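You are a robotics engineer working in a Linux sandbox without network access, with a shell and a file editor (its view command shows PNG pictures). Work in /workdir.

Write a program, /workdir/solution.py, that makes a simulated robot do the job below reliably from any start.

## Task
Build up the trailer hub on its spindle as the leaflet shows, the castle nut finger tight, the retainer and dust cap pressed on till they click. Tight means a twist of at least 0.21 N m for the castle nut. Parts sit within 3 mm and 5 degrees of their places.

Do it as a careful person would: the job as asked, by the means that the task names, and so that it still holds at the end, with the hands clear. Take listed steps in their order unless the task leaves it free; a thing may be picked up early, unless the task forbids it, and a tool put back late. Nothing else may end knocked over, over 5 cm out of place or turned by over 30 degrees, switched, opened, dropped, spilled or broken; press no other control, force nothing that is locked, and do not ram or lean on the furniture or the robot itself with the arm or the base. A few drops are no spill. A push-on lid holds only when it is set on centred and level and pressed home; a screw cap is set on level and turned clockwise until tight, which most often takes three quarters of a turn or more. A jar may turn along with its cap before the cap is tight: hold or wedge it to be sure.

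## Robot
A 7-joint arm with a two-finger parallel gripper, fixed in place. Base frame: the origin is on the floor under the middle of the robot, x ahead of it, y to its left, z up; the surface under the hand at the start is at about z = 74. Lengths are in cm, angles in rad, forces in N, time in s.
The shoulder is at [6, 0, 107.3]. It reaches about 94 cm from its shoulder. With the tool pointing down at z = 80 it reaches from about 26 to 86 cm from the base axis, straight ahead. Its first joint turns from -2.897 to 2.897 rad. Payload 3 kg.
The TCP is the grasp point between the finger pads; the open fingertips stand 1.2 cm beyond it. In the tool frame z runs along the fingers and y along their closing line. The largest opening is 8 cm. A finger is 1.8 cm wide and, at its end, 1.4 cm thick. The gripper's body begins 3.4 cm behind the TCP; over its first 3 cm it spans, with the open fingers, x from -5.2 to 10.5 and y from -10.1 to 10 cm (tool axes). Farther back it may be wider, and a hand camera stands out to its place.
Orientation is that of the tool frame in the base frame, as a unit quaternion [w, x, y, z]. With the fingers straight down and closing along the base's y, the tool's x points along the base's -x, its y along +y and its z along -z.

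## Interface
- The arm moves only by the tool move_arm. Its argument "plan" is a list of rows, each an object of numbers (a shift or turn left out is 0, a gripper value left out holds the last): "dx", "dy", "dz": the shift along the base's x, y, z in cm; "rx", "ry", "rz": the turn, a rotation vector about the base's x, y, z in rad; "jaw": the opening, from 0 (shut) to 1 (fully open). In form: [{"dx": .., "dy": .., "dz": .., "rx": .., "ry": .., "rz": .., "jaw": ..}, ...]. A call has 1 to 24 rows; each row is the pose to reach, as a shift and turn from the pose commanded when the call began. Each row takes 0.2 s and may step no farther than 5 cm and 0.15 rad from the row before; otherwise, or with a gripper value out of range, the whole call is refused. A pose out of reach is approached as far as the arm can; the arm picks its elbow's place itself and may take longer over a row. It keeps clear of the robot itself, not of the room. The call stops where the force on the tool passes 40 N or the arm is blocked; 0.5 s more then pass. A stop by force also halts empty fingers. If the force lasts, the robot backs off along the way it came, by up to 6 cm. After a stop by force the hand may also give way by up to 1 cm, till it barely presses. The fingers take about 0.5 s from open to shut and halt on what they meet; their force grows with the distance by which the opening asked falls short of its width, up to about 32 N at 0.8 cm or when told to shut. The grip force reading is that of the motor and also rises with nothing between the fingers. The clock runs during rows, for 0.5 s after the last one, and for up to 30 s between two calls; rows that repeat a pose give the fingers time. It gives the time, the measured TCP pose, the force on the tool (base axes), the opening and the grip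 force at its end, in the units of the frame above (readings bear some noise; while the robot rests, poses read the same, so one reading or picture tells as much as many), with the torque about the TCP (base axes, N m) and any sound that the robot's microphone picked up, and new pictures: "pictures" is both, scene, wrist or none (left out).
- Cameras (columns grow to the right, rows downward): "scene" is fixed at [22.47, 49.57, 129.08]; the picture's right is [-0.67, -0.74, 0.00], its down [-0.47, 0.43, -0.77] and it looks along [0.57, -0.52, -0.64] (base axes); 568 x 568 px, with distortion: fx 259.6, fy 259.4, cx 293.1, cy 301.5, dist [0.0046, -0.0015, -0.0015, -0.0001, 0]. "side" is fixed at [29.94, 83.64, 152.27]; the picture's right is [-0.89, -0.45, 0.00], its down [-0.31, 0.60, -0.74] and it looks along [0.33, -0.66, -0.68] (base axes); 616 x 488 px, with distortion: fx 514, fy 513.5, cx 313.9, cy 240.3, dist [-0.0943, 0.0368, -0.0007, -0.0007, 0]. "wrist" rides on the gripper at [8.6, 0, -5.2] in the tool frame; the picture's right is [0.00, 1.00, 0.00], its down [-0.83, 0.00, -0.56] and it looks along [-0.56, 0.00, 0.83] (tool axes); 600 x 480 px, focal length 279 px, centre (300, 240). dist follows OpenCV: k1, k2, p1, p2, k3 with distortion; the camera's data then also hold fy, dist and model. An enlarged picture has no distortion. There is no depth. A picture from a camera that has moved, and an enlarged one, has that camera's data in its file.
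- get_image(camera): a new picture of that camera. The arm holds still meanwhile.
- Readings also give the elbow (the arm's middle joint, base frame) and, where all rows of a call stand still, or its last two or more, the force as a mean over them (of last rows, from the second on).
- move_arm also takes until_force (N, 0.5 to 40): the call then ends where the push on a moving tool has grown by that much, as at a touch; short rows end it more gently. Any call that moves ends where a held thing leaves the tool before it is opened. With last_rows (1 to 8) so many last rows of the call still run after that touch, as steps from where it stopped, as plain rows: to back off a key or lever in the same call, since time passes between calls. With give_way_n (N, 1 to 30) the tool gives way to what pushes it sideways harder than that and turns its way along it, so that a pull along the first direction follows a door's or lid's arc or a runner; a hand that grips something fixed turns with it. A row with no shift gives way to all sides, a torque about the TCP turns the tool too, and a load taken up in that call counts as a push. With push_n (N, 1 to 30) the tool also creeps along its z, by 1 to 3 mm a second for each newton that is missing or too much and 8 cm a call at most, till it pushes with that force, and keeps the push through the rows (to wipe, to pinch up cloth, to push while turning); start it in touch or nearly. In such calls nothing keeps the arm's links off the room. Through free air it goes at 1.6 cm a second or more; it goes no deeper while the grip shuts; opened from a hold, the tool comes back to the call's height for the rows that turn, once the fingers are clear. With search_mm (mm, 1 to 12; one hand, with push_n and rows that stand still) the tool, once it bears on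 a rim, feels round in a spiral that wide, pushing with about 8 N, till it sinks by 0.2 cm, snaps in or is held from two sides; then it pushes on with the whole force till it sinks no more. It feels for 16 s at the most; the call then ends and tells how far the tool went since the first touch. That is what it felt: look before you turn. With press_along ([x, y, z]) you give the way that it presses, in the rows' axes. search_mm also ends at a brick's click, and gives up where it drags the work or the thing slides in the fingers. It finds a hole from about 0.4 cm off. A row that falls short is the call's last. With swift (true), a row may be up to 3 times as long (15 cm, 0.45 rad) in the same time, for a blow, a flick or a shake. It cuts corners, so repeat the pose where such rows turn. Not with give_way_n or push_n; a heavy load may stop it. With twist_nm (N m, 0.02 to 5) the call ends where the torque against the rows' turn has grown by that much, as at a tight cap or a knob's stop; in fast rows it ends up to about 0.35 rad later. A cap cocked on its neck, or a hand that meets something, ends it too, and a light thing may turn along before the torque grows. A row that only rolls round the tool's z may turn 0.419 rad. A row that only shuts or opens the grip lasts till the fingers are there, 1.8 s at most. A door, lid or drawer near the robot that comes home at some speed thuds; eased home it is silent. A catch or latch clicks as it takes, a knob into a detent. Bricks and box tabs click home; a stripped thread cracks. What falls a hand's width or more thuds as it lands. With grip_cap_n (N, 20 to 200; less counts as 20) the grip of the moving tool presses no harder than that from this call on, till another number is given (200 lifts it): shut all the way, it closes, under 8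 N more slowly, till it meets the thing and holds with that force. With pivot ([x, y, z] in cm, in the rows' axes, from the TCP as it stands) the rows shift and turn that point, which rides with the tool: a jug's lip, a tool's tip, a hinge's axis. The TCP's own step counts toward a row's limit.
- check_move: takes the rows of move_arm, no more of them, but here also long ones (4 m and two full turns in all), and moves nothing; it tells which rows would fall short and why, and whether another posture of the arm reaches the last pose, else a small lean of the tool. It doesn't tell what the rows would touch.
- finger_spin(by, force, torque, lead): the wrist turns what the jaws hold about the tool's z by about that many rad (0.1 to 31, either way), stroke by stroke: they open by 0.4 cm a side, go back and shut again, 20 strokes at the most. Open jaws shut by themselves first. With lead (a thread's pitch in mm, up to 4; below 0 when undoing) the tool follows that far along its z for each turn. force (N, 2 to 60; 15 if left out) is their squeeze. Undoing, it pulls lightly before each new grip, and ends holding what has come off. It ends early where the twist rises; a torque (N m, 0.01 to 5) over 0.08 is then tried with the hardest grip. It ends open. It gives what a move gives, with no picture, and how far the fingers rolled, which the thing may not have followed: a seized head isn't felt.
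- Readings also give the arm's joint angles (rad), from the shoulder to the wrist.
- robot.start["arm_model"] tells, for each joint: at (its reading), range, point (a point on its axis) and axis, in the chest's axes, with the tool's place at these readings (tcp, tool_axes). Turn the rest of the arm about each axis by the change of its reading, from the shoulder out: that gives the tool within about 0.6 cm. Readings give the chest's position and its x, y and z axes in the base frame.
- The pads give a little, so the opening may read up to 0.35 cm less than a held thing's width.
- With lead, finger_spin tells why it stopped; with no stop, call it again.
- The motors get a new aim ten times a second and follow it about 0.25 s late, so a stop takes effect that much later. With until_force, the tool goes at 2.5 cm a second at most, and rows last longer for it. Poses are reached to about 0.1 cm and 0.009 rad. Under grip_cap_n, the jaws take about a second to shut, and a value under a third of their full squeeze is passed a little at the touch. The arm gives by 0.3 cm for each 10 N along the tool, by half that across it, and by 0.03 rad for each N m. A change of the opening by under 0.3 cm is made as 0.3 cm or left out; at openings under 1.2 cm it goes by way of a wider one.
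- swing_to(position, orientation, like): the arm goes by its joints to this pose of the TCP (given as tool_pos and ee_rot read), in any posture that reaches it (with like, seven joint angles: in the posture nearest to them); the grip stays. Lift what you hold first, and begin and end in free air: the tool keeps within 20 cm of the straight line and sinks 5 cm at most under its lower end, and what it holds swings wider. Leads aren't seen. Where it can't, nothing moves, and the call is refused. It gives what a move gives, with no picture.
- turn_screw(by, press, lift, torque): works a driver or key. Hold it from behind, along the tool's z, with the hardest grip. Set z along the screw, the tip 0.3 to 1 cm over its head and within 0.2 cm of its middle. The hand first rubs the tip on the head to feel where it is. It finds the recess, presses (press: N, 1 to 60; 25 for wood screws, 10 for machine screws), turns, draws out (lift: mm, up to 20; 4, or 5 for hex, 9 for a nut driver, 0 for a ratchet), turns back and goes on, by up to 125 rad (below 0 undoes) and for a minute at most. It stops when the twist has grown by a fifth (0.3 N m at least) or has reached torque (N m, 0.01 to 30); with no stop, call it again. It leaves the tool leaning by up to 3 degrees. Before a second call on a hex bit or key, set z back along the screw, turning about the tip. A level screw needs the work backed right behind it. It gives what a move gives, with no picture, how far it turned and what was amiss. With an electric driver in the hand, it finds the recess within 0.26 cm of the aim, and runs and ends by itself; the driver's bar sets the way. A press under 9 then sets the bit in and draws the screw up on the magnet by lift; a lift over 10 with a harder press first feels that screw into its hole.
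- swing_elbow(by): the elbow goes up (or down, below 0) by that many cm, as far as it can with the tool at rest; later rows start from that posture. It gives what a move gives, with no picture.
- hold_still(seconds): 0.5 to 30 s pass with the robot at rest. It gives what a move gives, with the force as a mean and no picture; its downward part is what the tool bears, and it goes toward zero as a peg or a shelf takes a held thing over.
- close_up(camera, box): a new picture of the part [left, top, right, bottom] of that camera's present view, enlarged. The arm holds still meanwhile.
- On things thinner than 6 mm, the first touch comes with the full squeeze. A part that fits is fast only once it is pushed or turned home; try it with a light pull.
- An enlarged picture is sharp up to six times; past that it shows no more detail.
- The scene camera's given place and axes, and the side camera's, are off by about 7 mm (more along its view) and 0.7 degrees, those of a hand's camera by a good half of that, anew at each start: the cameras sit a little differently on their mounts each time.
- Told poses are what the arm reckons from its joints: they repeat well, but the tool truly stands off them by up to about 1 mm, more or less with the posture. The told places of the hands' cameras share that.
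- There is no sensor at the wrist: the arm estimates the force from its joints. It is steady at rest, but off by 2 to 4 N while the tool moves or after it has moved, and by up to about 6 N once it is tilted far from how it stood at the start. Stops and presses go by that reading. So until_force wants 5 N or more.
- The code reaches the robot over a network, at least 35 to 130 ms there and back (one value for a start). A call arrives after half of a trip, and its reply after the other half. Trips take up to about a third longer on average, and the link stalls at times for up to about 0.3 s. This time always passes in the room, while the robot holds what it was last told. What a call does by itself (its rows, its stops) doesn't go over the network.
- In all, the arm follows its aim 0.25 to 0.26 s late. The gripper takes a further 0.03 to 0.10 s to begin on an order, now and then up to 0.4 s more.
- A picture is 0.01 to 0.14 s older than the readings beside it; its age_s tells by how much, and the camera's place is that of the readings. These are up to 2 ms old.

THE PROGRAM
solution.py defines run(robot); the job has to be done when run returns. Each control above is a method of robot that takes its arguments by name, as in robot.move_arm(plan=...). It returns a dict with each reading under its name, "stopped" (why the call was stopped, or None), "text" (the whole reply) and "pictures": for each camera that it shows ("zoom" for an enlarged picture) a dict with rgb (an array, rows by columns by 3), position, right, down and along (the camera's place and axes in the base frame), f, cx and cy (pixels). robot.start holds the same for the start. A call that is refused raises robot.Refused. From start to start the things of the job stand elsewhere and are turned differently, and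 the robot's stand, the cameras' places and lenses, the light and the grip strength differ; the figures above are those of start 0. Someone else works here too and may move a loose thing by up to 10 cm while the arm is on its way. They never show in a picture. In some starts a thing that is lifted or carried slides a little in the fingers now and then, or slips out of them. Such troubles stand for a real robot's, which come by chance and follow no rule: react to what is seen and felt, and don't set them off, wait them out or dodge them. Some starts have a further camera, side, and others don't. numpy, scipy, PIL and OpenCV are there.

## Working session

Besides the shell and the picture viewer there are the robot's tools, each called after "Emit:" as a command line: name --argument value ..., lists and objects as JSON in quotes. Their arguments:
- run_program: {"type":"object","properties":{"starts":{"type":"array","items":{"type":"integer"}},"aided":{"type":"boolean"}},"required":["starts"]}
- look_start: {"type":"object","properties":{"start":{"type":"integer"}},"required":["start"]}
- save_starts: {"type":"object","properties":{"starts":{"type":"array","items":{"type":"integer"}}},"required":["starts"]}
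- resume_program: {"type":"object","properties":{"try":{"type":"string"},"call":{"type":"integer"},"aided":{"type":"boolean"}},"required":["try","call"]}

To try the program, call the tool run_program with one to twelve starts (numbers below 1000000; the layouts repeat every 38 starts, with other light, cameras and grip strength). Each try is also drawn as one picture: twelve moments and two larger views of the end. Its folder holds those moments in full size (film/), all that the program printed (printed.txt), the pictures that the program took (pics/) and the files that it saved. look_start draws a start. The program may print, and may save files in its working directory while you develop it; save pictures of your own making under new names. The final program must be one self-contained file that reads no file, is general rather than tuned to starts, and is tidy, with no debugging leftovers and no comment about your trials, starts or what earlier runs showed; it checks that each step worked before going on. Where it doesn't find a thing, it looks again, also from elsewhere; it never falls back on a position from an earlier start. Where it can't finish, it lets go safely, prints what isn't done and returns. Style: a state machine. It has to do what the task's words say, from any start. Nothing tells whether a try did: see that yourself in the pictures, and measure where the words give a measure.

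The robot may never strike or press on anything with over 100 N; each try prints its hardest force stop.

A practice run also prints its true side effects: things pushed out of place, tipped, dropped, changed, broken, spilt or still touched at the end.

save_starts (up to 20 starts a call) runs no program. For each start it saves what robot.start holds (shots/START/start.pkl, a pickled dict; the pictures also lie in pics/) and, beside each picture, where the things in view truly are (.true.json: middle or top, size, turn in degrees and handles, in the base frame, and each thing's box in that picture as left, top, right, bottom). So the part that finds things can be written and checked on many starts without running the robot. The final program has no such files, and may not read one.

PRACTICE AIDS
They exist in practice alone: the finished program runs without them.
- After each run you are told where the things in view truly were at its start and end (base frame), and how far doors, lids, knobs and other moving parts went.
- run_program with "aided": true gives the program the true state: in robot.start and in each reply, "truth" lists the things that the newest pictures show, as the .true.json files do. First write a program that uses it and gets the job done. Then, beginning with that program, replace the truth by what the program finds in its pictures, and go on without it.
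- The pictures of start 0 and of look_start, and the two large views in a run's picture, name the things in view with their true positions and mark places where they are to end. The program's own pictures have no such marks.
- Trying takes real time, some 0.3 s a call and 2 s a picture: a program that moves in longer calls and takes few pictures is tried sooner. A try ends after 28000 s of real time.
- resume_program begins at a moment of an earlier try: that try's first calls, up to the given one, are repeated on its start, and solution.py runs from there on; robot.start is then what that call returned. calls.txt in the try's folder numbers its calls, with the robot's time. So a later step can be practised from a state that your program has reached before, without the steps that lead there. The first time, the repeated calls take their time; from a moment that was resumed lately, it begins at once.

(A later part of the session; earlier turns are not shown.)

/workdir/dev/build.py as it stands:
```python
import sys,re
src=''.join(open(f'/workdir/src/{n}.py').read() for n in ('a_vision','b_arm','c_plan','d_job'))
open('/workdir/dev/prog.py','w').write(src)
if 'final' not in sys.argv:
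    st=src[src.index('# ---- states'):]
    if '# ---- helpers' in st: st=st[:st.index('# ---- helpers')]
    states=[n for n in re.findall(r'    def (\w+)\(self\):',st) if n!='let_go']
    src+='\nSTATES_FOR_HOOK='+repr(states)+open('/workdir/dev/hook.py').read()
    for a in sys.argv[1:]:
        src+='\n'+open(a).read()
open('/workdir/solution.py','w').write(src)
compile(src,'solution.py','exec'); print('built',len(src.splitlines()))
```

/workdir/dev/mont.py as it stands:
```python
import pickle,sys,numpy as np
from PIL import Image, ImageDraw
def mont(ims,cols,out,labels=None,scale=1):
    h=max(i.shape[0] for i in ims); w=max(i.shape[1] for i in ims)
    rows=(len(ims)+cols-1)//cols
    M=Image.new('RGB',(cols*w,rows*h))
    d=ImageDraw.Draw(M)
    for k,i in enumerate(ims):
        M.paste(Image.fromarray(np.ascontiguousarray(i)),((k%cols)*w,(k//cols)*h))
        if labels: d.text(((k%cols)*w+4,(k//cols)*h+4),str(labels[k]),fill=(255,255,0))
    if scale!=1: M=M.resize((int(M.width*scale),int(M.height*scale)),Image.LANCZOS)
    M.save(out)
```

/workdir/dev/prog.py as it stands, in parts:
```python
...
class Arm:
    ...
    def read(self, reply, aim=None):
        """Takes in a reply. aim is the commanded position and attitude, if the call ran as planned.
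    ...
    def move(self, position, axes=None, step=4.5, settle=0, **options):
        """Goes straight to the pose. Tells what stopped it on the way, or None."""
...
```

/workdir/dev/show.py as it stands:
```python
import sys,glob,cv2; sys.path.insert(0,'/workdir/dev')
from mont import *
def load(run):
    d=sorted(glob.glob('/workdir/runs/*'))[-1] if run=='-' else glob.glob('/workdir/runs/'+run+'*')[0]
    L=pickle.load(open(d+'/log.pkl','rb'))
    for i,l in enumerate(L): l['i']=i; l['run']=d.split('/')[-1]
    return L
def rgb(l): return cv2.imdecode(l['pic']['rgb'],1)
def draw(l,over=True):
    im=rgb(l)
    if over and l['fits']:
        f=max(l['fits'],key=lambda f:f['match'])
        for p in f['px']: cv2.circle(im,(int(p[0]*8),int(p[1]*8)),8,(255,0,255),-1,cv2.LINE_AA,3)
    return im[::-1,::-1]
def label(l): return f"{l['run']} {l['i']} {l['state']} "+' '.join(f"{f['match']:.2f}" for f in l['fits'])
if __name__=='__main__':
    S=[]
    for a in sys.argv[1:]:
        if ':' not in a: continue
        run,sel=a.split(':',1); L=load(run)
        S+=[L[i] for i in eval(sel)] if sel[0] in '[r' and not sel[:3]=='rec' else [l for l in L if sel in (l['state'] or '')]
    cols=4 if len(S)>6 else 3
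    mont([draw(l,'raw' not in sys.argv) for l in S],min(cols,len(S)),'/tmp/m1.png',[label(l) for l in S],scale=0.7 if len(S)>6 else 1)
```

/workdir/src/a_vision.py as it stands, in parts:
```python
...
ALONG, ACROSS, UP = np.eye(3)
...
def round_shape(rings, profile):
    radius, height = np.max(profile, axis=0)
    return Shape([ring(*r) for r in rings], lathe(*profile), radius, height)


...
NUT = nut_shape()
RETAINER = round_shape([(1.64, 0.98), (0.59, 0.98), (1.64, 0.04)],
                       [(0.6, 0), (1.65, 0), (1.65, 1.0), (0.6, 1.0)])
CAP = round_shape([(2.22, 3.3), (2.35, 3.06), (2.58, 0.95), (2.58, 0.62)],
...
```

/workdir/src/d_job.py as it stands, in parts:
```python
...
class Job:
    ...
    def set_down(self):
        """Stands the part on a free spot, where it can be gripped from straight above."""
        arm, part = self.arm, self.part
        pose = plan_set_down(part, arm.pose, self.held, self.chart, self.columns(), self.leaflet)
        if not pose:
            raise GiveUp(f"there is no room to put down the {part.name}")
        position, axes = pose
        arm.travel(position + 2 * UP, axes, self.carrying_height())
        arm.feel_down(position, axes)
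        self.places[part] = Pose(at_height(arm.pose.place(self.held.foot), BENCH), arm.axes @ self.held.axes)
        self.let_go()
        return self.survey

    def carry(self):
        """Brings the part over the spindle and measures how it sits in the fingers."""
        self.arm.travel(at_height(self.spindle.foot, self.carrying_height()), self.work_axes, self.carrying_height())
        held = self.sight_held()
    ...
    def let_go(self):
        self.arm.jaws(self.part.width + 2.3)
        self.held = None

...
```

View /tmp/r_RETAINER.png

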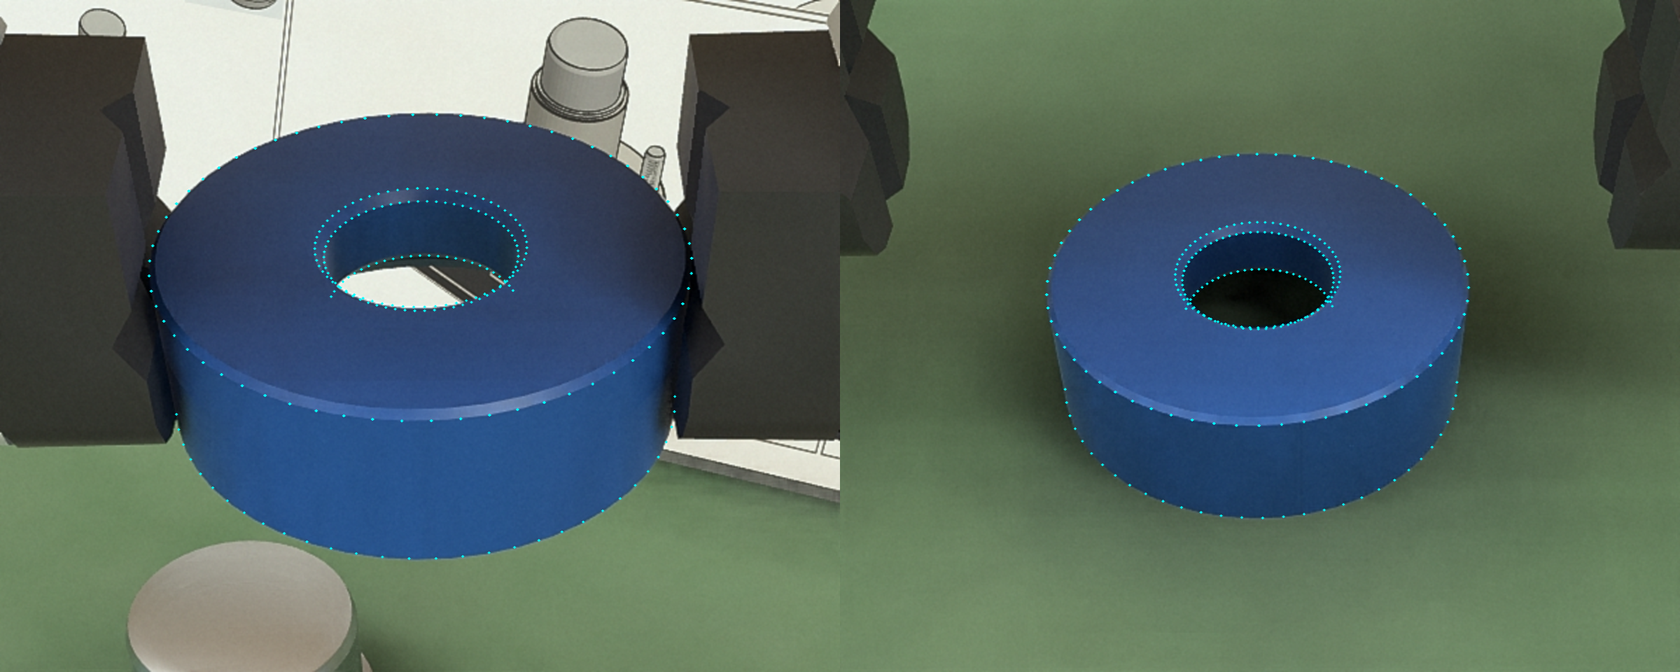

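```bash
cd /workdir && cat > dev/t.py <<'E'
from lab import *
L=load('016')
for t in L[2]['truth']: print(t)
E
python dev/t.py | cut -c1-330; python dev/t_rings.py RETAINER 016 "[(1.63,1.0),(1.575,1.05),(0.645,1.05),(0.595,1.0),(0.6,0.63),(1.63,0.05)]" "[3,5]"
```

```text
{'name': 'grease seal', 'centre': [65.9, 40.1, 74.4], 'size': [4.6, 4.6, 0.9], 'yaw': -76.0, 'tilt': 0, 'foot_top_z': [74.0, 74.9]}
{'name': 'taper bearing', 'centre': [54.8, 38.3, 74.7], 'size': [4.4, 4.4, 1.5], 'yaw': -135.0, 'tilt': 0, 'foot_top_z': [74.0, 75.5]}
{'name': 'wheel hub', 'centre': [78.3, 21.4, 78.0], 'size': [12.4, 12.4, 8.0], 'yaw': 174.0, 'tilt': 0, 'foot_top_z': [74.0, 82.0]}
{'name': 'taper bearing', 'centre': [53.0, 20.4, 74.8], 'size': [4.4, 4.4, 1.5], 'yaw': 64.0, 'tilt': 180, 'foot_top_z': [74.0, 75.5]}
{'name': 'spindle washer', 'centre': [68.8, 8.2, 75.7], 'size': [3.8, 3.8, 0.3], 'yaw': 73.0, 'tilt': 0, 'foot_top_z': [75.6, 75.9]}
{'name': 'castle nut', 'centre': [72.2, 47.2, 74.9], 'size': [2.9, 3.3, 1.8], 'yaw': 79.0, 'tilt': 0, 'foot_top_z': [74.0, 75.8]}
{'name': 'nut retainer', 'centre': [51.6, 10.5, 74.5], 'size': [3.3, 3.3, 1.0], 'yaw': 12.0, 'tilt': 0, 'foot_top_z': [74.0, 75.0]}
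{'name': 'dust cap', 'centre': [79.3, 34.3, 75.6], 'size': [5.2, 5.2, 3.3], 'yaw': 13.0, 'tilt': 0, 'foot_top_z': [74.0, 77.3]}
{'name': 'washer rest', 'centre': [68.8, 8.2, 74.8], 'size': [8.0, 4.4, 1.6], 'yaw': -17.0, 'tilt': 0, 'foot_top_z': [74.0, 75.6]}
RETAINER [(1.624, 1.006), (1.582, 1.047), (0.636, 1.05), (0.585, 0.996), (0.595, 0.638), (1.623, 0.06)]
 good [0.94 0.87 0.89 0.96 0.93 0.99] [572. 506. 537. 575. 257. 277.]
   appr 0.9 [-0.08  0.    0.02] d 15.4;   grip 0.93 [-0.09 -0.03 -0.06] d 11.2;   appr 0.89 [-0.06 -0.01  0.02] d 15.3;   grip 0.91 [-0.09 -0.   -0.06] d 11.3;   appr 0.89 [-0.06  0.    0.01] d 15.3;   grip 0.92 [-0.07 -0.   -0.06] d 11.3;   appr 0.89 [-0.07 -0.    0.02] d 15.3;   grip 0.93 [-0.08 -0.01 -0.05] d 11.2;   carr 0.86 [-0.05  0.03 -0.1 ] d 10.3;
```

```bash
cd /workdir && python - <<'E'
import re
p='src/a_vision.py'; s=open(p).read()
s=s.replace('''RETAINER = round_shape([(1.64, 0.98), (0.59, 0.98), (1.64, 0.04)],
                       [(0.6, 0), (1.65, 0), (1.65, 1.0), (0.6, 1.0)])''','''RETAINER = round_shape([(1.626, 0.995), (1.58, 1.04), (0.637, 1.04), (0.587, 0.99), (0.597, 0.63), (1.625, 0.05)],
                       [(1.3, 0), (1.63, 0), (1.63, 1.04), (0.6, 1.04), (0.6, 0.63), (1.3, 0.63)])''')
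open(p,'w').write(s)
p='src/d_job.py'; s=open(p).read()
s=s.replace('''                break
        self.let_go()
        return self.inspect

    def inspect''','''                break
        self.let_go()
        self.arm.move(self.arm.position + 4.4 * UP)
        return self.inspect

    def inspect''')
open(p,'w').write(s)
E
python dev/build.py
```

```text
built 1136
```

Emit:
run_program --starts '[1,2,3,4]' --aided true

```text
start 1: the program ran to its end; ended at 508 s after 279 calls; force stops 0; side effects: none; picture: runs/018_start1/film.png
truly, at the start (base frame, cm): grease seal middle [69.4, 35.8, 74.4], turned 91.0 degrees; taper bearing middle [60.6, 42.9, 74.7], turned -8.0 degrees; wheel hub middle [75.8, 15.2, 78.0], turned 92.0 degrees; taper bearing middle [59.8, 5.8, 74.8], turned 68.0 degrees; spindle washer middle [61.0, -11.3, 75.7], turned 106.0 degrees; castle nut middle [44.8, -8.5, 74.9], turned 111.0 degrees; nut retainer middle [69.5, -5.3, 74.5], turned -105.0 degrees; dust cap middle [48.8, 25.2, 75.6], turned 141.0 degrees
truly, at the end (base frame, cm): grease seal middle [63.0, 20.0, 78.2], turned 88.0 degrees; taper bearing middle [63.0, 20.0, 79.5], turned -23.0 degrees; wheel hub middle [63.0, 20.0, 82.4], turned 99.0 degrees; taper bearing middle [63.0, 20.0, 85.0], turned 26.0 degrees; spindle washer middle [62.9, 20.0, 85.9], turned 113.0 degrees; castle nut middle [63.0, 20.0, 86.9], turned 33.0 degrees; nut retainer middle [63.0, 20.0, 88.0], turned -86.0 degrees; dust cap middle [48.8, 25.2, 75.6], turned 141.0 degrees
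e dust cap p [ 39.06  20.04 110.02] op 7.02
[239] t=463.8 approach dust cap p [ 39.06  20.04 110.02] op 7.02
    fit[70] CAP [48.75 25.25 74.  ] tilt 0.0 m 0.46 s 0.65 err [-0.05  0.05  0.05] true tilt 0
    grasp yaw -0.52 tilt 0.0 shift [-0.  -0.   2.5] room 2.8
[243] t=468.8 survey dust cap p [48.85 25.23 83.49] op 6.71
    fit[72] CAP [48.81 25.26 74.  ] tilt 0.0 m 0.80 s 0.68 err [0.01 0.06 0.05] true tilt 0
[247] t=472.6 choose dust cap p [ 39.05  20.1  109.96] op 6.71
[247] t=472.6 approach dust cap p [ 39.05  20.1  109.96] op 6.71
    fit[73] CAP [48.76 25.23 74.  ] tilt 0.0 m 0.46 s 0.65 err [-0.04  0.03  0.05] true tilt 0
    grasp yaw -0.52 tilt 0.0 shift [-0.  -0.   2.5] room 2.8
[251] t=477.4 survey dust cap p [48.8  25.23 83.5 ] op 6.71
    fit[75] CAP [48.82 25.26 74.  ] tilt 0.0 m 0.79 s 0.67 err [0.02 0.06 0.05] true tilt 0
[255] t=481.3 choose dust cap p [ 39.06  20.04 109.99] op 6.71
[255] t=481.3 approach dust cap p [ 39.06  20.04 109.99] op 6.71
    fit[76] CAP [48.74 25.26 74.  ] tilt 0.0 m 0.45 s 0.66 err [-0.06  0.06  0.05] true tilt 0
    grasp yaw -0.52 tilt 0.0 shift [-0.  -0.   2.5] room 2.8
[259] t=486.1 survey dust cap p [48.79 25.23 83.5 ] op 6.71
    fit[78] CAP [48.81 25.23 74.  ] tilt 0.0 m 0.79 s 0.67 err [0.01 0.03 0.05] true tilt 0
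[263] t=489.9 choose dust cap p [ 39.08  20.06 110.01] op 6.71
[263] t=489.9 approach dust cap p [ 39.08  20.06 110.01] op 6.71
    fit[79] CAP [48.75 25.24 74.  ] tilt 0.0 m 0.46 s 0.63 err [-0.05  0.04  0.05] true tilt 0
    grasp yaw -0.52 tilt 0.0 shift [-0.  -0.   2.5] room 2.8
[267] t=494.9 survey dust cap p [48.78 25.22 83.53] op 6.71
    fit[81] CAP [48.85 25.28 74.  ] tilt 0.0 m 0.80 s 0.67 err [0.05 0.08 0.05] true tilt 0
[271] t=498.7 choose dust cap p [ 39.11  20.09 109.98] op 6.71
[271] t=498.7 approach dust cap p [ 39.11  20.09 109.98] op 6.71
    fit[82] CAP [48.74 25.27 74.  ] tilt 0.0 m 0.45 s 0.67 err [-0.06  0.07  0.05] true tilt 0
    grasp yaw -0.52 tilt 0.0 shift [-0.  -0.   2.5] room 2.8
[275] t=503.6 survey dust cap p [48.87 25.25 83.54] op 6.71
    fit[84] CAP [48.83 25.27 74.  ] tilt 0.0 m 0.78 s 0.69 err [0.03 0.07 0.05] true tilt 0
[279] t=507.3 choose dust cap p [ 39.05  20.05 109.97] op 6.71
[279] t=507.3 approach dust cap p [ 39.05  20.05 109.97] op 6.71
   !! GiveUp the dust cap couldn't be fitted
    grasp yaw -0.54 tilt 0.0 shift [-0.  -0.   2.5] room 2.8
Stopped: the dust cap couldn't be fitted. Not fitted: dust cap.
END t 507.3 calls 279 pictures 85 cpu 27

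start 2: the program ran to its end; ended at 699 s after 390 calls; force stops 1, the hardest at 40 N; side effects: none; picture: runs/018_start2/film.png
truly, at the start (base frame, cm): grease seal middle [55.1, 32.2, 74.4], turned 101.0 degrees; taper bearing middle [62.5, 47.6, 74.7], turned -86.0 degrees; wheel hub middle [76.5, 46.9, 78.0], turned -140.0 degrees; taper bearing middle [70.5, 10.1, 74.8], turned 80.0 degrees; spindle washer middle [52.8, 9.9, 75.7], turned 76.0 degrees; castle nut middle [85.8, 24.8, 74.9], turned 40.0 degrees; nut retainer middle [83.3, 14.3, 74.5], turned -83.0 degrees; dust cap middle [58.3, 40.2, 75.6], turned 18.0 degrees
truly, at the end (base frame, cm): grease seal middle [68.0, 30.0, 78.2], turned 114.0 degrees; taper bearing middle [68.0, 30.0, 79.5], turned -85.0 degrees; wheel hub middle [68.0, 30.0, 82.4], turned -163.0 degrees; taper bearing middle [67.9, 30.0, 85.0], turned 87.0 degrees; spindle washer middle [67.9, 30.0, 85.9], turned 126.0 degrees; castle nut middle [68.0, 30.0, 86.9], turned 157.0 degrees; nut retainer middle [68.0, 30.0, 88.0], turned -70.0 degrees; dust cap middle [58.3, 40.2, 75.6], turned 18.0 degrees; washer rest middle [52.8, 9.9, 74.8], turned -14.0 degrees
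st cap p [58.22 40.28 78.  ] op 6.67
[354] t=652.9 survey dust cap p [58.26 40.24 93.16] op 6.97
    fit[99] CAP [58.27 40.06 74.  ] tilt 0.0 m 0.71 s 0.65 err [-0.03 -0.14  0.05] true tilt 0
[357] t=655.1 choose dust cap p [ 43.99  29.95 109.97] op 6.97
[357] t=655.1 approach dust cap p [ 43.99  29.95 109.97] op 6.97
    fit[100] CAP [58.19 40.25 74.  ] tilt 0.0 m 0.62 s 0.61 err [-0.11  0.05  0.05] true tilt 0
    grasp yaw -1.31 tilt 0.0 shift [-0.   0.   2.5] room 2.5
[361] t=660.9 grip dust cap p [58.25 40.04 83.48] op 6.67
    fit[101] CAP [58.22 40.33 74.  ] tilt 0.0 m 0.39 s 0.48 err [-0.08  0.13  0.05] true tilt 0
[363] t=664.2 recover dust cap p [58.17 40.18 77.98] op 6.67
[365] t=667.9 survey dust cap p [58.16 40.19 93.11] op 6.97
    fit[103] CAP [58.27 40.03 74.  ] tilt 0.0 m 0.70 s 0.65 err [-0.03 -0.17  0.05] true tilt 0
[368] t=670.1 choose dust cap p [ 43.99  29.95 109.98] op 6.97
[368] t=670.1 approach dust cap p [ 43.99  29.95 109.98] op 6.97
    fit[104] CAP [58.23 40.23 74.  ] tilt 0.0 m 0.66 s 0.63 err [-0.07  0.03  0.05] true tilt 0
    grasp yaw -1.31 tilt 0.0 shift [-0.   0.   2.5] room 2.5
[372] t=675.3 grip dust cap p [58.22 40.02 83.46] op 6.67
    fit[105] CAP [58.17 40.33 74.  ] tilt 0.0 m 0.36 s 0.51 err [-0.13  0.13  0.05] true tilt 0
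[374] t=678.5 recover dust cap p [58.27 40.22 78.02] op 6.67
[376] t=681.8 survey dust cap p [58.22 40.27 93.08] op 6.97
    fit[107] CAP [58.25 40.05 74.  ] tilt 0.0 m 0.73 s 0.64 err [-0.05 -0.15  0.05] true tilt 0
[379] t=684.0 choose dust cap p [ 44.01  29.94 109.98] op 6.97
[379] t=684.0 approach dust cap p [ 44.01  29.94 109.98] op 6.97
    fit[108] CAP [58.22 40.24 74.  ] tilt 0.0 m 0.62 s 0.61 err [-0.08  0.04  0.05] true tilt 0
    grasp yaw -1.31 tilt 0.0 shift [-0.   0.   2.5] room 2.5
[383] t=689.4 grip dust cap p [58.25 40.03 83.49] op 6.67
    fit[109] CAP [58.16 40.34 74.  ] tilt 0.0 m 0.33 s 0.46 err [-0.14  0.14  0.05] true tilt 0
[385] t=692.8 recover dust cap p [58.21 40.25 78.05] op 6.67
[387] t=696.6 survey dust cap p [58.15 40.21 93.05] op 6.97
    fit[111] CAP [58.27 40.06 74.  ] tilt 0.0 m 0.71 s 0.63 err [-0.03 -0.14  0.05] true tilt 0
[390] t=698.8 choose dust cap p [ 43.97  29.97 109.95] op 6.97
[390] t=698.8 approach dust cap p [ 43.97  29.97 109.95] op 6.97
   !! GiveUp the dust cap couldn't be fitted
    grasp yaw -1.32 tilt 0.0 shift [-0.   0.   2.5] room 2.5
Stopped: the dust cap couldn't be fitted. Not fitted: dust cap.
END t 698.8 calls 390 pictures 112 cpu 41

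start 3: the program ran to its end; ended at 161 s after 131 calls; force stops 0; side effects: none; picture: runs/018_start3/film.png
truly, at the start (base frame, cm): grease seal middle [26.3, 52.5, 74.4], turned 145.0 degrees; taper bearing middle [45.5, 38.4, 74.7], turned -41.0 degrees; wheel hub middle [42.9, 67.7, 78.0], turned 139.0 degrees; taper bearing middle [61.6, 29.0, 74.8], turned 113.0 degrees; spindle washer middle [78.9, 23.4, 75.7], turned 103.0 degrees; castle nut middle [80.2, 47.1, 74.9], turned -51.0 degrees; nut retainer middle [53.2, 33.1, 74.5], turned -17.0 degrees; dust cap middle [70.0, 35.1, 75.6], turned -154.0 degrees
truly, at the end (base frame, cm): grease seal middle [58.7, 44.6, 78.2], turned 118.0 degrees; taper bearing middle [58.7, 44.6, 79.5], turned -45.0 degrees; wheel hub middle [58.8, 44.6, 82.4], turned 116.0 degrees; taper bearing middle [61.6, 29.0, 74.8], turned 113.0 degrees; spindle washer middle [78.9, 23.4, 75.7], turned 103.0 degrees; castle nut middle [80.2, 47.1, 74.9], turned -51.0 degrees; nut retainer middle [53.2, 33.1, 74.5], turned -17.0 degrees; dust cap middle [70.0, 35.1, 75.6], turned -154.0 degrees
t[35] HUB [64.56 53.01 74.  ] tilt 0.0 m 0.16 s 0.17 err [ 5.76  8.41 -4.4 ] true tilt 1
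    fit[35] HUB [66.89 49.33 74.8 ] tilt 0.0 m 0.17 s 0.17 err [ 8.09  4.73 -3.6 ] true tilt 1
    fit[36] HUB [63.46 70.93 74.  ] tilt 0.0 m 0.15 s 0.10 err [ 4.66 26.33 -4.4 ] true tilt 1
    fit[37] HUB [81.94 49.35 74.  ] tilt 0.0 m 0.27 s 0.14 err [23.14  4.75 -4.4 ] true tilt 1
    fit[39] HUB [59.95 45.76 74.  ] tilt 0.0 m 0.37 s 0.46 err [ 1.15  1.16 -4.4 ] true tilt 1
    fit[39] HUB [59.59 45.45 74.8 ] tilt 0.0 m 0.36 s 0.45 err [ 0.79  0.85 -3.6 ] true tilt 1
    fit[40] HUB [55.38 42.64 74.  ] tilt 0.0 m 0.20 s 0.16 err [-3.42 -1.96 -4.4 ] true tilt 1
    fit[40] HUB [55.28 42.48 74.8 ] tilt 0.0 m 0.18 s 0.15 err [-3.52 -2.12 -3.6 ] true tilt 1
    fit[41] HUB [61.81 68.76 74.  ] tilt 0.0 m 0.17 s 0.13 err [ 3.01 24.16 -4.4 ] true tilt 1
    fit[43] HUB [68.63 46.61 74.  ] tilt 0.0 m 0.14 s 0.09 err [ 9.83  2.01 -4.4 ] true tilt 1
    fit[43] HUB [67.38 47.03 74.8 ] tilt 0.0 m 0.15 s 0.09 err [ 8.58  2.43 -3.6 ] true tilt 1
    fit[44] HUB [64.28 68.66 74.  ] tilt 0.0 m 0.23 s 0.10 err [ 5.48 24.06 -4.4 ] true tilt 1
    fit[45] HUB [66.38 36.87 74.  ] tilt 0.0 m 0.08 s 0.05 err [ 7.58 -7.73 -4.4 ] true tilt 1
    fit[47] HUB [59.6  52.06 74.  ] tilt 0.0 m 0.08 s 0.05 err [ 0.8   7.46 -4.4 ] true tilt 1
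    fit[47] HUB [56.02 53.27 74.8 ] tilt 0.0 m 0.06 s 0.06 err [-2.78  8.67 -3.6 ] true tilt 1
    fit[48] HUB [64.76 70.47 74.  ] tilt 0.0 m 0.16 s 0.10 err [ 5.96 25.87 -4.4 ] true tilt 1
    fit[49] HUB [84.72 48.8  74.  ] tilt 0.0 m 0.30 s 0.19 err [25.92  4.2  -4.4 ] true tilt 1
    fit[51] HUB [29.92 10.73 74.  ] tilt 0.0 m 0.06 s 0.08 err [-28.88 -33.87  -4.4 ] true tilt 1
    fit[52] HUB [-1.17 41.88 74.  ] tilt 0.0 m 0.07 s 0.07 err [-59.97  -2.72  -4.4 ] true tilt 1
    fit[53] HUB [ 7.75 32.85 74.  ] tilt 0.0 m 0.06 s 0.10 err [-51.05 -11.75  -4.4 ] true tilt 1
    fit[55] HUB [62.4  51.24 74.  ] tilt 0.0 m 0.27 s 0.42 err [ 3.6   6.64 -4.4 ] true tilt 1
    fit[55] HUB [61.92 50.15 74.8 ] tilt 0.0 m 0.27 s 0.42 err [ 3.12  5.55 -3.6 ] true tilt 1
    fit[56] HUB [ 51.74 -11.15  74.  ] tilt 0.0 m 0.05 s 0.07 err [ -7.06 -55.75  -4.4 ] true tilt 1
    fit[57] HUB [40.08  0.57 74.  ] tilt 0.0 m 0.07 s 0.08 err [-18.72 -44.03  -4.4 ] true tilt 1
   !! GiveUp the wheel hub wasn't found
Stopped: the wheel hub wasn't found. Not fitted: wheel hub, outer bearing, spindle washer, castle nut, nut retainer, dust cap.
END t 160.1 calls 131 pictures 58 cpu 20

start 4: the program ran to its end; ended at 452 s after 318 calls; force stops 0; side effects: none; picture: runs/018_start4/film.png
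truly, at the start (base frame, cm): grease seal middle [66.5, 63.1, 74.4], turned 159.0 degrees; taper bearing middle [45.8, 48.9, 74.7], turned 113.0 degrees; wheel hub middle [71.3, 42.7, 78.0], turned 101.0 degrees; taper bearing middle [64.2, 8.1, 74.8], turned 107.0 degrees; spindle washer middle [50.3, 5.1, 75.7], turned 119.0 degrees; castle nut middle [74.9, 15.2, 74.9], turned 175.0 degrees; nut retainer middle [76.6, 5.9, 74.5], turned 111.0 degrees; dust cap middle [54.9, 16.0, 75.6], turned 9.0 degrees
truly, at the end (base frame, cm): 
109.95] op 4.88
    fit[77] NUT [63.92  9.31 74.  ] tilt 0.0 m 0.25 s 0.39 
    grasp yaw 1.31 tilt 0.0 shift [-0.  -0.   1.8] room 1.9
[274] t=391.2 survey castle nut p [64.12  8.97 82.8 ] op 4.88
    fit[79] NUT [64.1   8.99 74.  ] tilt 0.0 m 0.65 s 0.47 
[278] t=396.2 choose castle nut p [ 44.01  24.93 109.97] op 4.88
[278] t=396.2 approach castle nut p [ 44.01  24.93 109.97] op 4.88
    fit[80] NUT [63.86  9.3  74.  ] tilt 0.0 m 0.28 s 0.38 
    grasp yaw 1.31 tilt 0.0 shift [-0.  -0.   1.8] room 1.9
[282] t=402.1 survey castle nut p [64.04  8.99 82.83] op 4.88
    fit[82] NUT [64.12  8.98 74.  ] tilt 0.0 m 0.63 s 0.48 
[286] t=407.0 choose castle nut p [ 44.03  25.   110.01] op 4.88
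[286] t=407.0 approach castle nut p [ 44.03  25.   110.01] op 4.88
    fit[83] NUT [63.9   9.28 74.  ] tilt 0.0 m 0.27 s 0.40 
    grasp yaw 1.31 tilt 0.0 shift [-0.  -0.   1.8] room 1.9
[290] t=413.5 survey castle nut p [64.12  9.02 82.8 ] op 4.88
    fit[85] NUT [64.1   8.98 74.  ] tilt 0.0 m 0.64 s 0.47 
[294] t=418.7 choose castle nut p [ 44.01  24.94 110.04] op 4.88
[294] t=418.7 approach castle nut p [ 44.01  24.94 110.04] op 4.88
    fit[86] NUT [63.87  9.28 74.  ] tilt 0.0 m 0.30 s 0.38 
    grasp yaw 1.31 tilt 0.0 shift [-0.  -0.   1.8] room 1.9
[298] t=424.6 survey castle nut p [64.06  8.97 82.77] op 4.88
    fit[88] NUT [64.08  8.99 74.  ] tilt 0.0 m 0.62 s 0.46 
[302] t=429.7 choose castle nut p [ 44.    24.95 110.08] op 4.88
[302] t=429.7 approach castle nut p [ 44.    24.95 110.08] op 4.88
    fit[89] NUT [63.86  9.27 74.  ] tilt 0.0 m 0.33 s 0.37 
    grasp yaw 1.31 tilt 0.0 shift [-0.  -0.   1.8] room 1.9
[306] t=435.6 survey castle nut p [64.05  9.04 82.74] op 4.88
    fit[91] NUT [64.1   8.97 74.  ] tilt 0.0 m 0.64 s 0.47 
[310] t=440.6 choose castle nut p [ 44.    24.98 109.98] op 4.88
[310] t=440.6 approach castle nut p [ 44.    24.98 109.98] op 4.88
    fit[92] NUT [63.86  9.26 74.  ] tilt 0.0 m 0.26 s 0.40 
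    grasp yaw 1.31 tilt 0.0 shift [-0.  -0.   1.8] room 1.9
[314] t=446.5 survey castle nut p [64.08  9.02 82.8 ] op 4.88
    fit[94] NUT [64.11  8.99 74.  ] tilt 0.0 m 0.66 s 0.47 
[318] t=451.6 choose castle nut p [ 44.01  24.97 110.05] op 4.88
[318] t=451.6 approach castle nut p [ 44.01  24.97 110.05] op 4.88
   !! GiveUp the castle nut couldn't be fitted
    grasp yaw 0.88 tilt 0.0 shift [-0.  -0.   1.8] room 1.9
Stopped: the castle nut couldn't be fitted. Not fitted: castle nut, nut retainer, dust cap.
END t 451.6 calls 318 pictures 95 cpu 37
```

```bash
cd /workdir && for s in 1 2 3 4; do echo == $s; grep -n -E "!!|recover|REFUSED|stopped|mount|heard" runs/018_start$s/printed.txt | grep -v "recover dust" | cut -c1-190 | head -24; done; grep -n -B12 -A8 "!!" runs/018_start3/printed.txt | head -40 | cut -c1-170
```

```text
== 1
9:    mount [ 0.06 -0.07 -0.5   0.01  0.07  0.23] spindle [63.09 20.06 74.  ] 0.0
44:      61 move_arm {'until_force': 7} p [62.92, 19.98, 86.31] F [2.7, 3.3, -0.4] op 4.3 {'stopped': "stopped in row 17: the force on the tool changed by as much as was asked; the
45:      62 move_arm {'until_force': 11} p [62.97, 19.98, 86.18] F [3.6, 3.3, 1.0] op 4.3 {'stopped': "stopped in row 4: the force on the tool changed by as much as was asked; the 
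46:      63 move_arm {'until_force': 15} p [62.95, 19.99, 86.19] F [2.3, 0.3, 1.9] op 4.3 {'stopped': "stopped in row 6: the force on the tool changed by as much as was asked; the 
50:      68 move_arm {'until_force': 7} p [63.04, 20.02, 86.15] F [0.1, 1.7, 2.1] op 4.3 {'stopped': "stopped in row 15: the force on the tool changed by as much as was asked; the
51:      69 move_arm {'until_force': 11} p [63.04, 20.02, 86.14] F [-4.7, -1.5, 4.1] op 4.3 {'stopped': "stopped in row 3: the force on the tool changed by as much as was asked; the 
52:      70 move_arm {'until_force': 15} p [63.21, 20.06, 85.87] F [2.5, 1.4, 0.7] op 4.32 {'stopped': "stopped in row 6: the force on the tool changed by as much as was asked; the 
69:      98 move_arm {'until_force': 7} p [63.03, 19.99, 85.15] F [1.2, 1.8, -5.7] op 5.6 {'stopped': "stopped in row 2: the force on the tool changed by as much as was asked; the 
111:      161 move_arm {'until_force': 7} p [62.91, 19.95, 88.57] F [-1.1, 1.1, -4.1] op 2.81 {'stopped': "stopped in row 6: the force on the tool changed by as much as was asked; the 
114:      163 finger_spin {'by': 31, 'force': 15, 'torque': 0.35, 'lead': 1.5} p [62.98, 20.07, 88.13] F [1.3, 1.2, 0.1] op 4.39 {'stopped': 'the twist at the wrist rose to the torque asked 
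129:      186 move_arm {'push_n': 20, 'give_way_n': 3} p [63.1, 20.01, 88.71] F [-1.0, 0.1, 20.6] op 3.13 {'heard': 'snap'}
201:   !! GiveUp the dust cap couldn't be fitted
== 2
9:    mount [ 0.02 -0.23 -0.35  0.53  0.69  0.49] spindle [68.01 29.97 74.  ] 0.001
44:      61 move_arm {'until_force': 7} p [67.89, 29.97, 86.5] F [-1.9, 0.0, 2.9] op 4.29 {'stopped': "stopped in row 13: the force on the tool changed by as much as was asked; the
45:      62 move_arm {'until_force': 11} p [67.82, 29.96, 86.23] F [-2.2, -1.9, 4.6] op 4.29 {'stopped': "stopped in row 4: the force on the tool changed by as much as was asked; the 
46:      63 move_arm {'until_force': 15} p [67.82, 29.96, 86.22] F [-1.5, -3.3, 4.4] op 4.29 {'stopped': "stopped in row 4: the force on the tool changed by as much as was asked; the 
50:      68 move_arm {'until_force': 7} p [67.6, 29.87, 86.24] F [-1.9, -2.2, 1.9] op 4.29 {'stopped': "stopped in row 15: the force on the tool changed by as much as was asked; the
51:      69 move_arm {'until_force': 11} p [67.63, 29.86, 86.16] F [-1.8, -3.9, 3.0] op 4.29 {'stopped': "stopped in row 4: the force on the tool changed by as much as was asked; the 
52:      70 move_arm {'until_force': 15} p [67.6, 29.84, 86.11] F [-5.5, -4.9, 4.5] op 4.29 {'stopped': "stopped in row 5: the force on the tool changed by as much as was asked; the 
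56:      75 move_arm {'until_force': 7} p [67.16, 29.62, 86.43] F [0.4, 0.7, 0.5] op 4.29 {'stopped': "stopped in row 13: the force on the tool changed by as much as was asked; the
57:      76 move_arm {'until_force': 11} p [67.26, 29.66, 86.23] F [1.7, 2.5, 3.9] op 4.29 {'stopped': "stopped in row 5: the force on the tool changed by as much as was asked; the 
58:      77 move_arm {'until_force': 15} p [67.39, 29.73, 85.89] F [-1.0, 0.8, 4.7] op 4.29 {'stopped': "stopped in row 7: the force on the tool changed by as much as was asked; the 
80:      116 move_arm {} p [76.55, 46.95, 82.5] F [-0.8, 0.2, 0.0] op 5.97 {'stopped': 'stopped in row 2: the force on the tool passed its limit at 40 N (the reading
81:   !! Interrupted stopped in row 2: the force on the tool passed its limit at 40 N (the readings are from after the stop); the commanded pose is now the measured one
82:[116] t=171.2 recover wheel hub p [76.55 46.95 82.5 ] op 5.97 held [ 2.16 -0.    6.4 ] [-0.32  0.   -0.95]
91:[127] t=186.3 recover wheel hub p [76.56 46.95 82.26] op 7.97
111:      167 move_arm {'until_force': 7} p [67.92, 29.95, 85.18] F [-1.0, -0.9, -0.4] op 5.64 {'stopped': "stopped in row 2: the force on the tool changed by as much as was asked; the 
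151:      226 move_arm {} p [75.22, 2.54, 93.01] F [1.3, -1.4, -0.6] op 0.0 {'stopped': 'stopped in row 6: the held thing left the tool; the commanded pose is now the
152:   !! Interrupted stopped in row 6: the held thing left the tool; the commanded pose is now the measured one
153:[226] t=331.7 recover castle nut p [75.22  2.54 93.01] op 0.0 held [-0.02  0.    1.77] [ 0. -0. -1.]
165:      246 move_arm {'until_force': 7} p [67.93, 30.01, 88.8] F [-2.2, -1.1, 2.1] op 2.78 {'stopped': "stopped in row 6: the force on the tool changed by as much as was asked; the 
169:      249 finger_spin {'by': 31, 'force': 15, 'torque': 0.35, 'lead': 1.5} p [68.0, 30.02, 88.18] F [0.9, 1.4, 2.3] op 4.4 {'stopped': 'the twist at the wrist rose to the torque asked fo
182:      270 move_arm {'until_force': 7} p [67.86, 29.94, 88.92] F [-1.6, 1.0, 3.7] op 3.19 {'stopped': "stopped in row 6: the force on the tool changed by as much as was asked; the 
186:      273 move_arm {'push_n': 30, 'give_way_n': 3} p [67.81, 29.95, 88.7] F [-2.0, 0.2, 31.2] op 3.16 {'heard': 'snap'}
282:   !! GiveUp the dust cap couldn't be fitted
== 3
9:    mount [-0.37 -0.15  0.19 -0.05  0.58  0.61] spindle [58.73 44.55 74.  ] 0.785
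28:[30] t=39.5 recover grease seal p [26.28 52.57 76.78] op 6.59
53:      72 move_arm {'until_force': 7} p [58.65, 44.48, 86.24] F [1.0, 0.1, 0.6] op 4.25 {'stopped': "stopped in row 15: the force on the tool changed by as much as was asked; the
54:      73 move_arm {'until_force': 11} p [58.66, 44.48, 86.24] F [1.1, -0.6, 0.2] op 4.25 {'stopped': "stopped in row 4: the force on the tool changed by as much as was asked; the 
55:      74 move_arm {'until_force': 15} p [58.66, 44.49, 86.23] F [-0.1, -2.3, 0.7] op 4.25 {'stopped': "stopped in row 4: the force on the tool changed by as much as was asked; the 
71:[99] t=137.2 recover wheel hub p [58.73 44.51 96.41] op 5.59 held [ 0.02 -0.    6.82] [-0.  0. -1.]
72:      100 move_arm {} p [58.75, 44.54, 96.42] F [1.2, 0.8, 1.3] op 7.99 {'heard': 'thud'}
98:   !! GiveUp the wheel hub wasn't found
== 4
9:    mount [ 0.04  0.05  0.47 -0.14  0.39  0.31] spindle [68.01 24.97 74.  ] -0.0
36:[50] t=74.0 recover grease seal p [48.49 57.78 76.88] op 6.55
46:      67 move_arm {} p [50.08, 55.08, 93.11] F [0.4, 2.3, -0.2] op 3.51 {'stopped': 'stopped in row 1: the held thing left the tool; the commanded pose is now the
47:   !! Interrupted stopped in row 1: the held thing left the tool; the commanded pose is now the measured one
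48:[67] t=98.1 recover grease seal p [50.08 55.08 93.11] op 3.51 held [0.03 0.   1.38] [ 0. -0. -1.]
49:      68 move_arm {} p [50.04, 55.06, 93.13] F [0.2, 1.7, 0.4] op 6.91 {'heard': 'thud'}
58:[78] t=111.2 recover grease seal p [50.   55.06 76.87] op 6.61
67:[89] t=126.7 recover grease seal p [49.97 55.06 76.86] op 6.61
113:      173 move_arm {'until_force': 7} p [67.96, 24.95, 85.17] F [-0.2, 0.7, -3.5] op 5.7 {'stopped': "stopped in row 2: the force on the tool changed by as much as was asked; the 
125:      190 move_arm {} p [64.13, 7.96, 85.03] F [0.3, 2.2, 1.4] op 0.0 {'stopped': 'stopped in row 3: the held thing left the tool; the commanded pose is now the
126:   !! Interrupted stopped in row 3: the held thing left the tool; the commanded pose is now the measured one
127:[190] t=280.2 recover outer bearing p [64.13  7.96 85.03] op 0.0 held [0.01 0.   1.81] [ 0. -0. -1.]
165:      249 move_arm {} p [68.05, 16.12, 93.12] F [0.8, 1.6, 2.2] op 0.0 {'stopped': 'stopped in row 4: the held thing left the tool; the commanded pose is now the
166:   !! Interrupted stopped in row 4: the held thing left the tool; the commanded pose is now the measured one
167:[249] t=358.9 recover castle nut p [68.05 16.12 93.12] op 0.0 held [ 0.04 -0.    1.81] [-0.  0. -1.]
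220:   !! GiveUp the castle nut couldn't be fitted
86-    fit[45] HUB [66.38 36.87 74.  ] tilt 0.0 m 0.08 s 0.05 err [ 7.58 -7.73 -4.4 ] true tilt 1
87-    fit[47] HUB [59.6  52.06 74.  ] tilt 0.0 m 0.08 s 0.05 err [ 0.8   7.46 -4.4 ] true tilt 1
88-    fit[47] HUB [56.02 53.27 74.8 ] tilt 0.0 m 0.06 s 0.06 err [-2.78  8.67 -3.6 ] true tilt 1
89-    fit[48] HUB [64.76 70.47 74.  ] tilt 0.0 m 0.16 s 0.10 err [ 5.96 25.87 -4.4 ] true tilt 1
90-    fit[49] HUB [84.72 48.8  74.  ] tilt 0.0 m 0.30 s 0.19 err [25.92  4.2  -4.4 ] true tilt 1
91-    fit[51] HUB [29.92 10.73 74.  ] tilt 0.0 m 0.06 s 0.08 err [-28.88 -33.87  -4.4 ] true tilt 1
92-    fit[52] HUB [-1.17 41.88 74.  ] tilt 0.0 m 0.07 s 0.07 err [-59.97  -2.72  -4.4 ] true tilt 1
93-    fit[53] HUB [ 7.75 32.85 74.  ] tilt 0.0 m 0.06 s 0.10 err [-51.05 -11.75  -4.4 ] true tilt 1
94-    fit[55] HUB [62.4  51.24 74.  ] tilt 0.0 m 0.27 s 0.42 err [ 3.6   6.64 -4.4 ] true tilt 1
95-    fit[55] HUB [61.92 50.15 74.8 ] tilt 0.0 m 0.27 s 0.42 err [ 3.12  5.55 -3.6 ] true tilt 1
96-    fit[56] HUB [ 51.74 -11.15  74.  ] tilt 0.0 m 0.05 s 0.07 err [ -7.06 -55.75  -4.4 ] true tilt 1
97-    fit[57] HUB [40.08  0.57 74.  ] tilt 0.0 m 0.07 s 0.08 err [-18.72 -44.03  -4.4 ] true tilt 1
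98:   !! GiveUp the wheel hub wasn't found
99-Stopped: the wheel hub wasn't found. Not fitted: wheel hub, outer bearing, spindle washer, castle nut, nut retainer, dust cap.
100-END t 160.1 calls 131 pictures 58 cpu 20
```

```bash
cd /workdir && python dev/show.py "018_start1:[70,72]" "018_start2:[99,100,101]" "018_start4:[77,79]" raw
```

```text
(no output)
```

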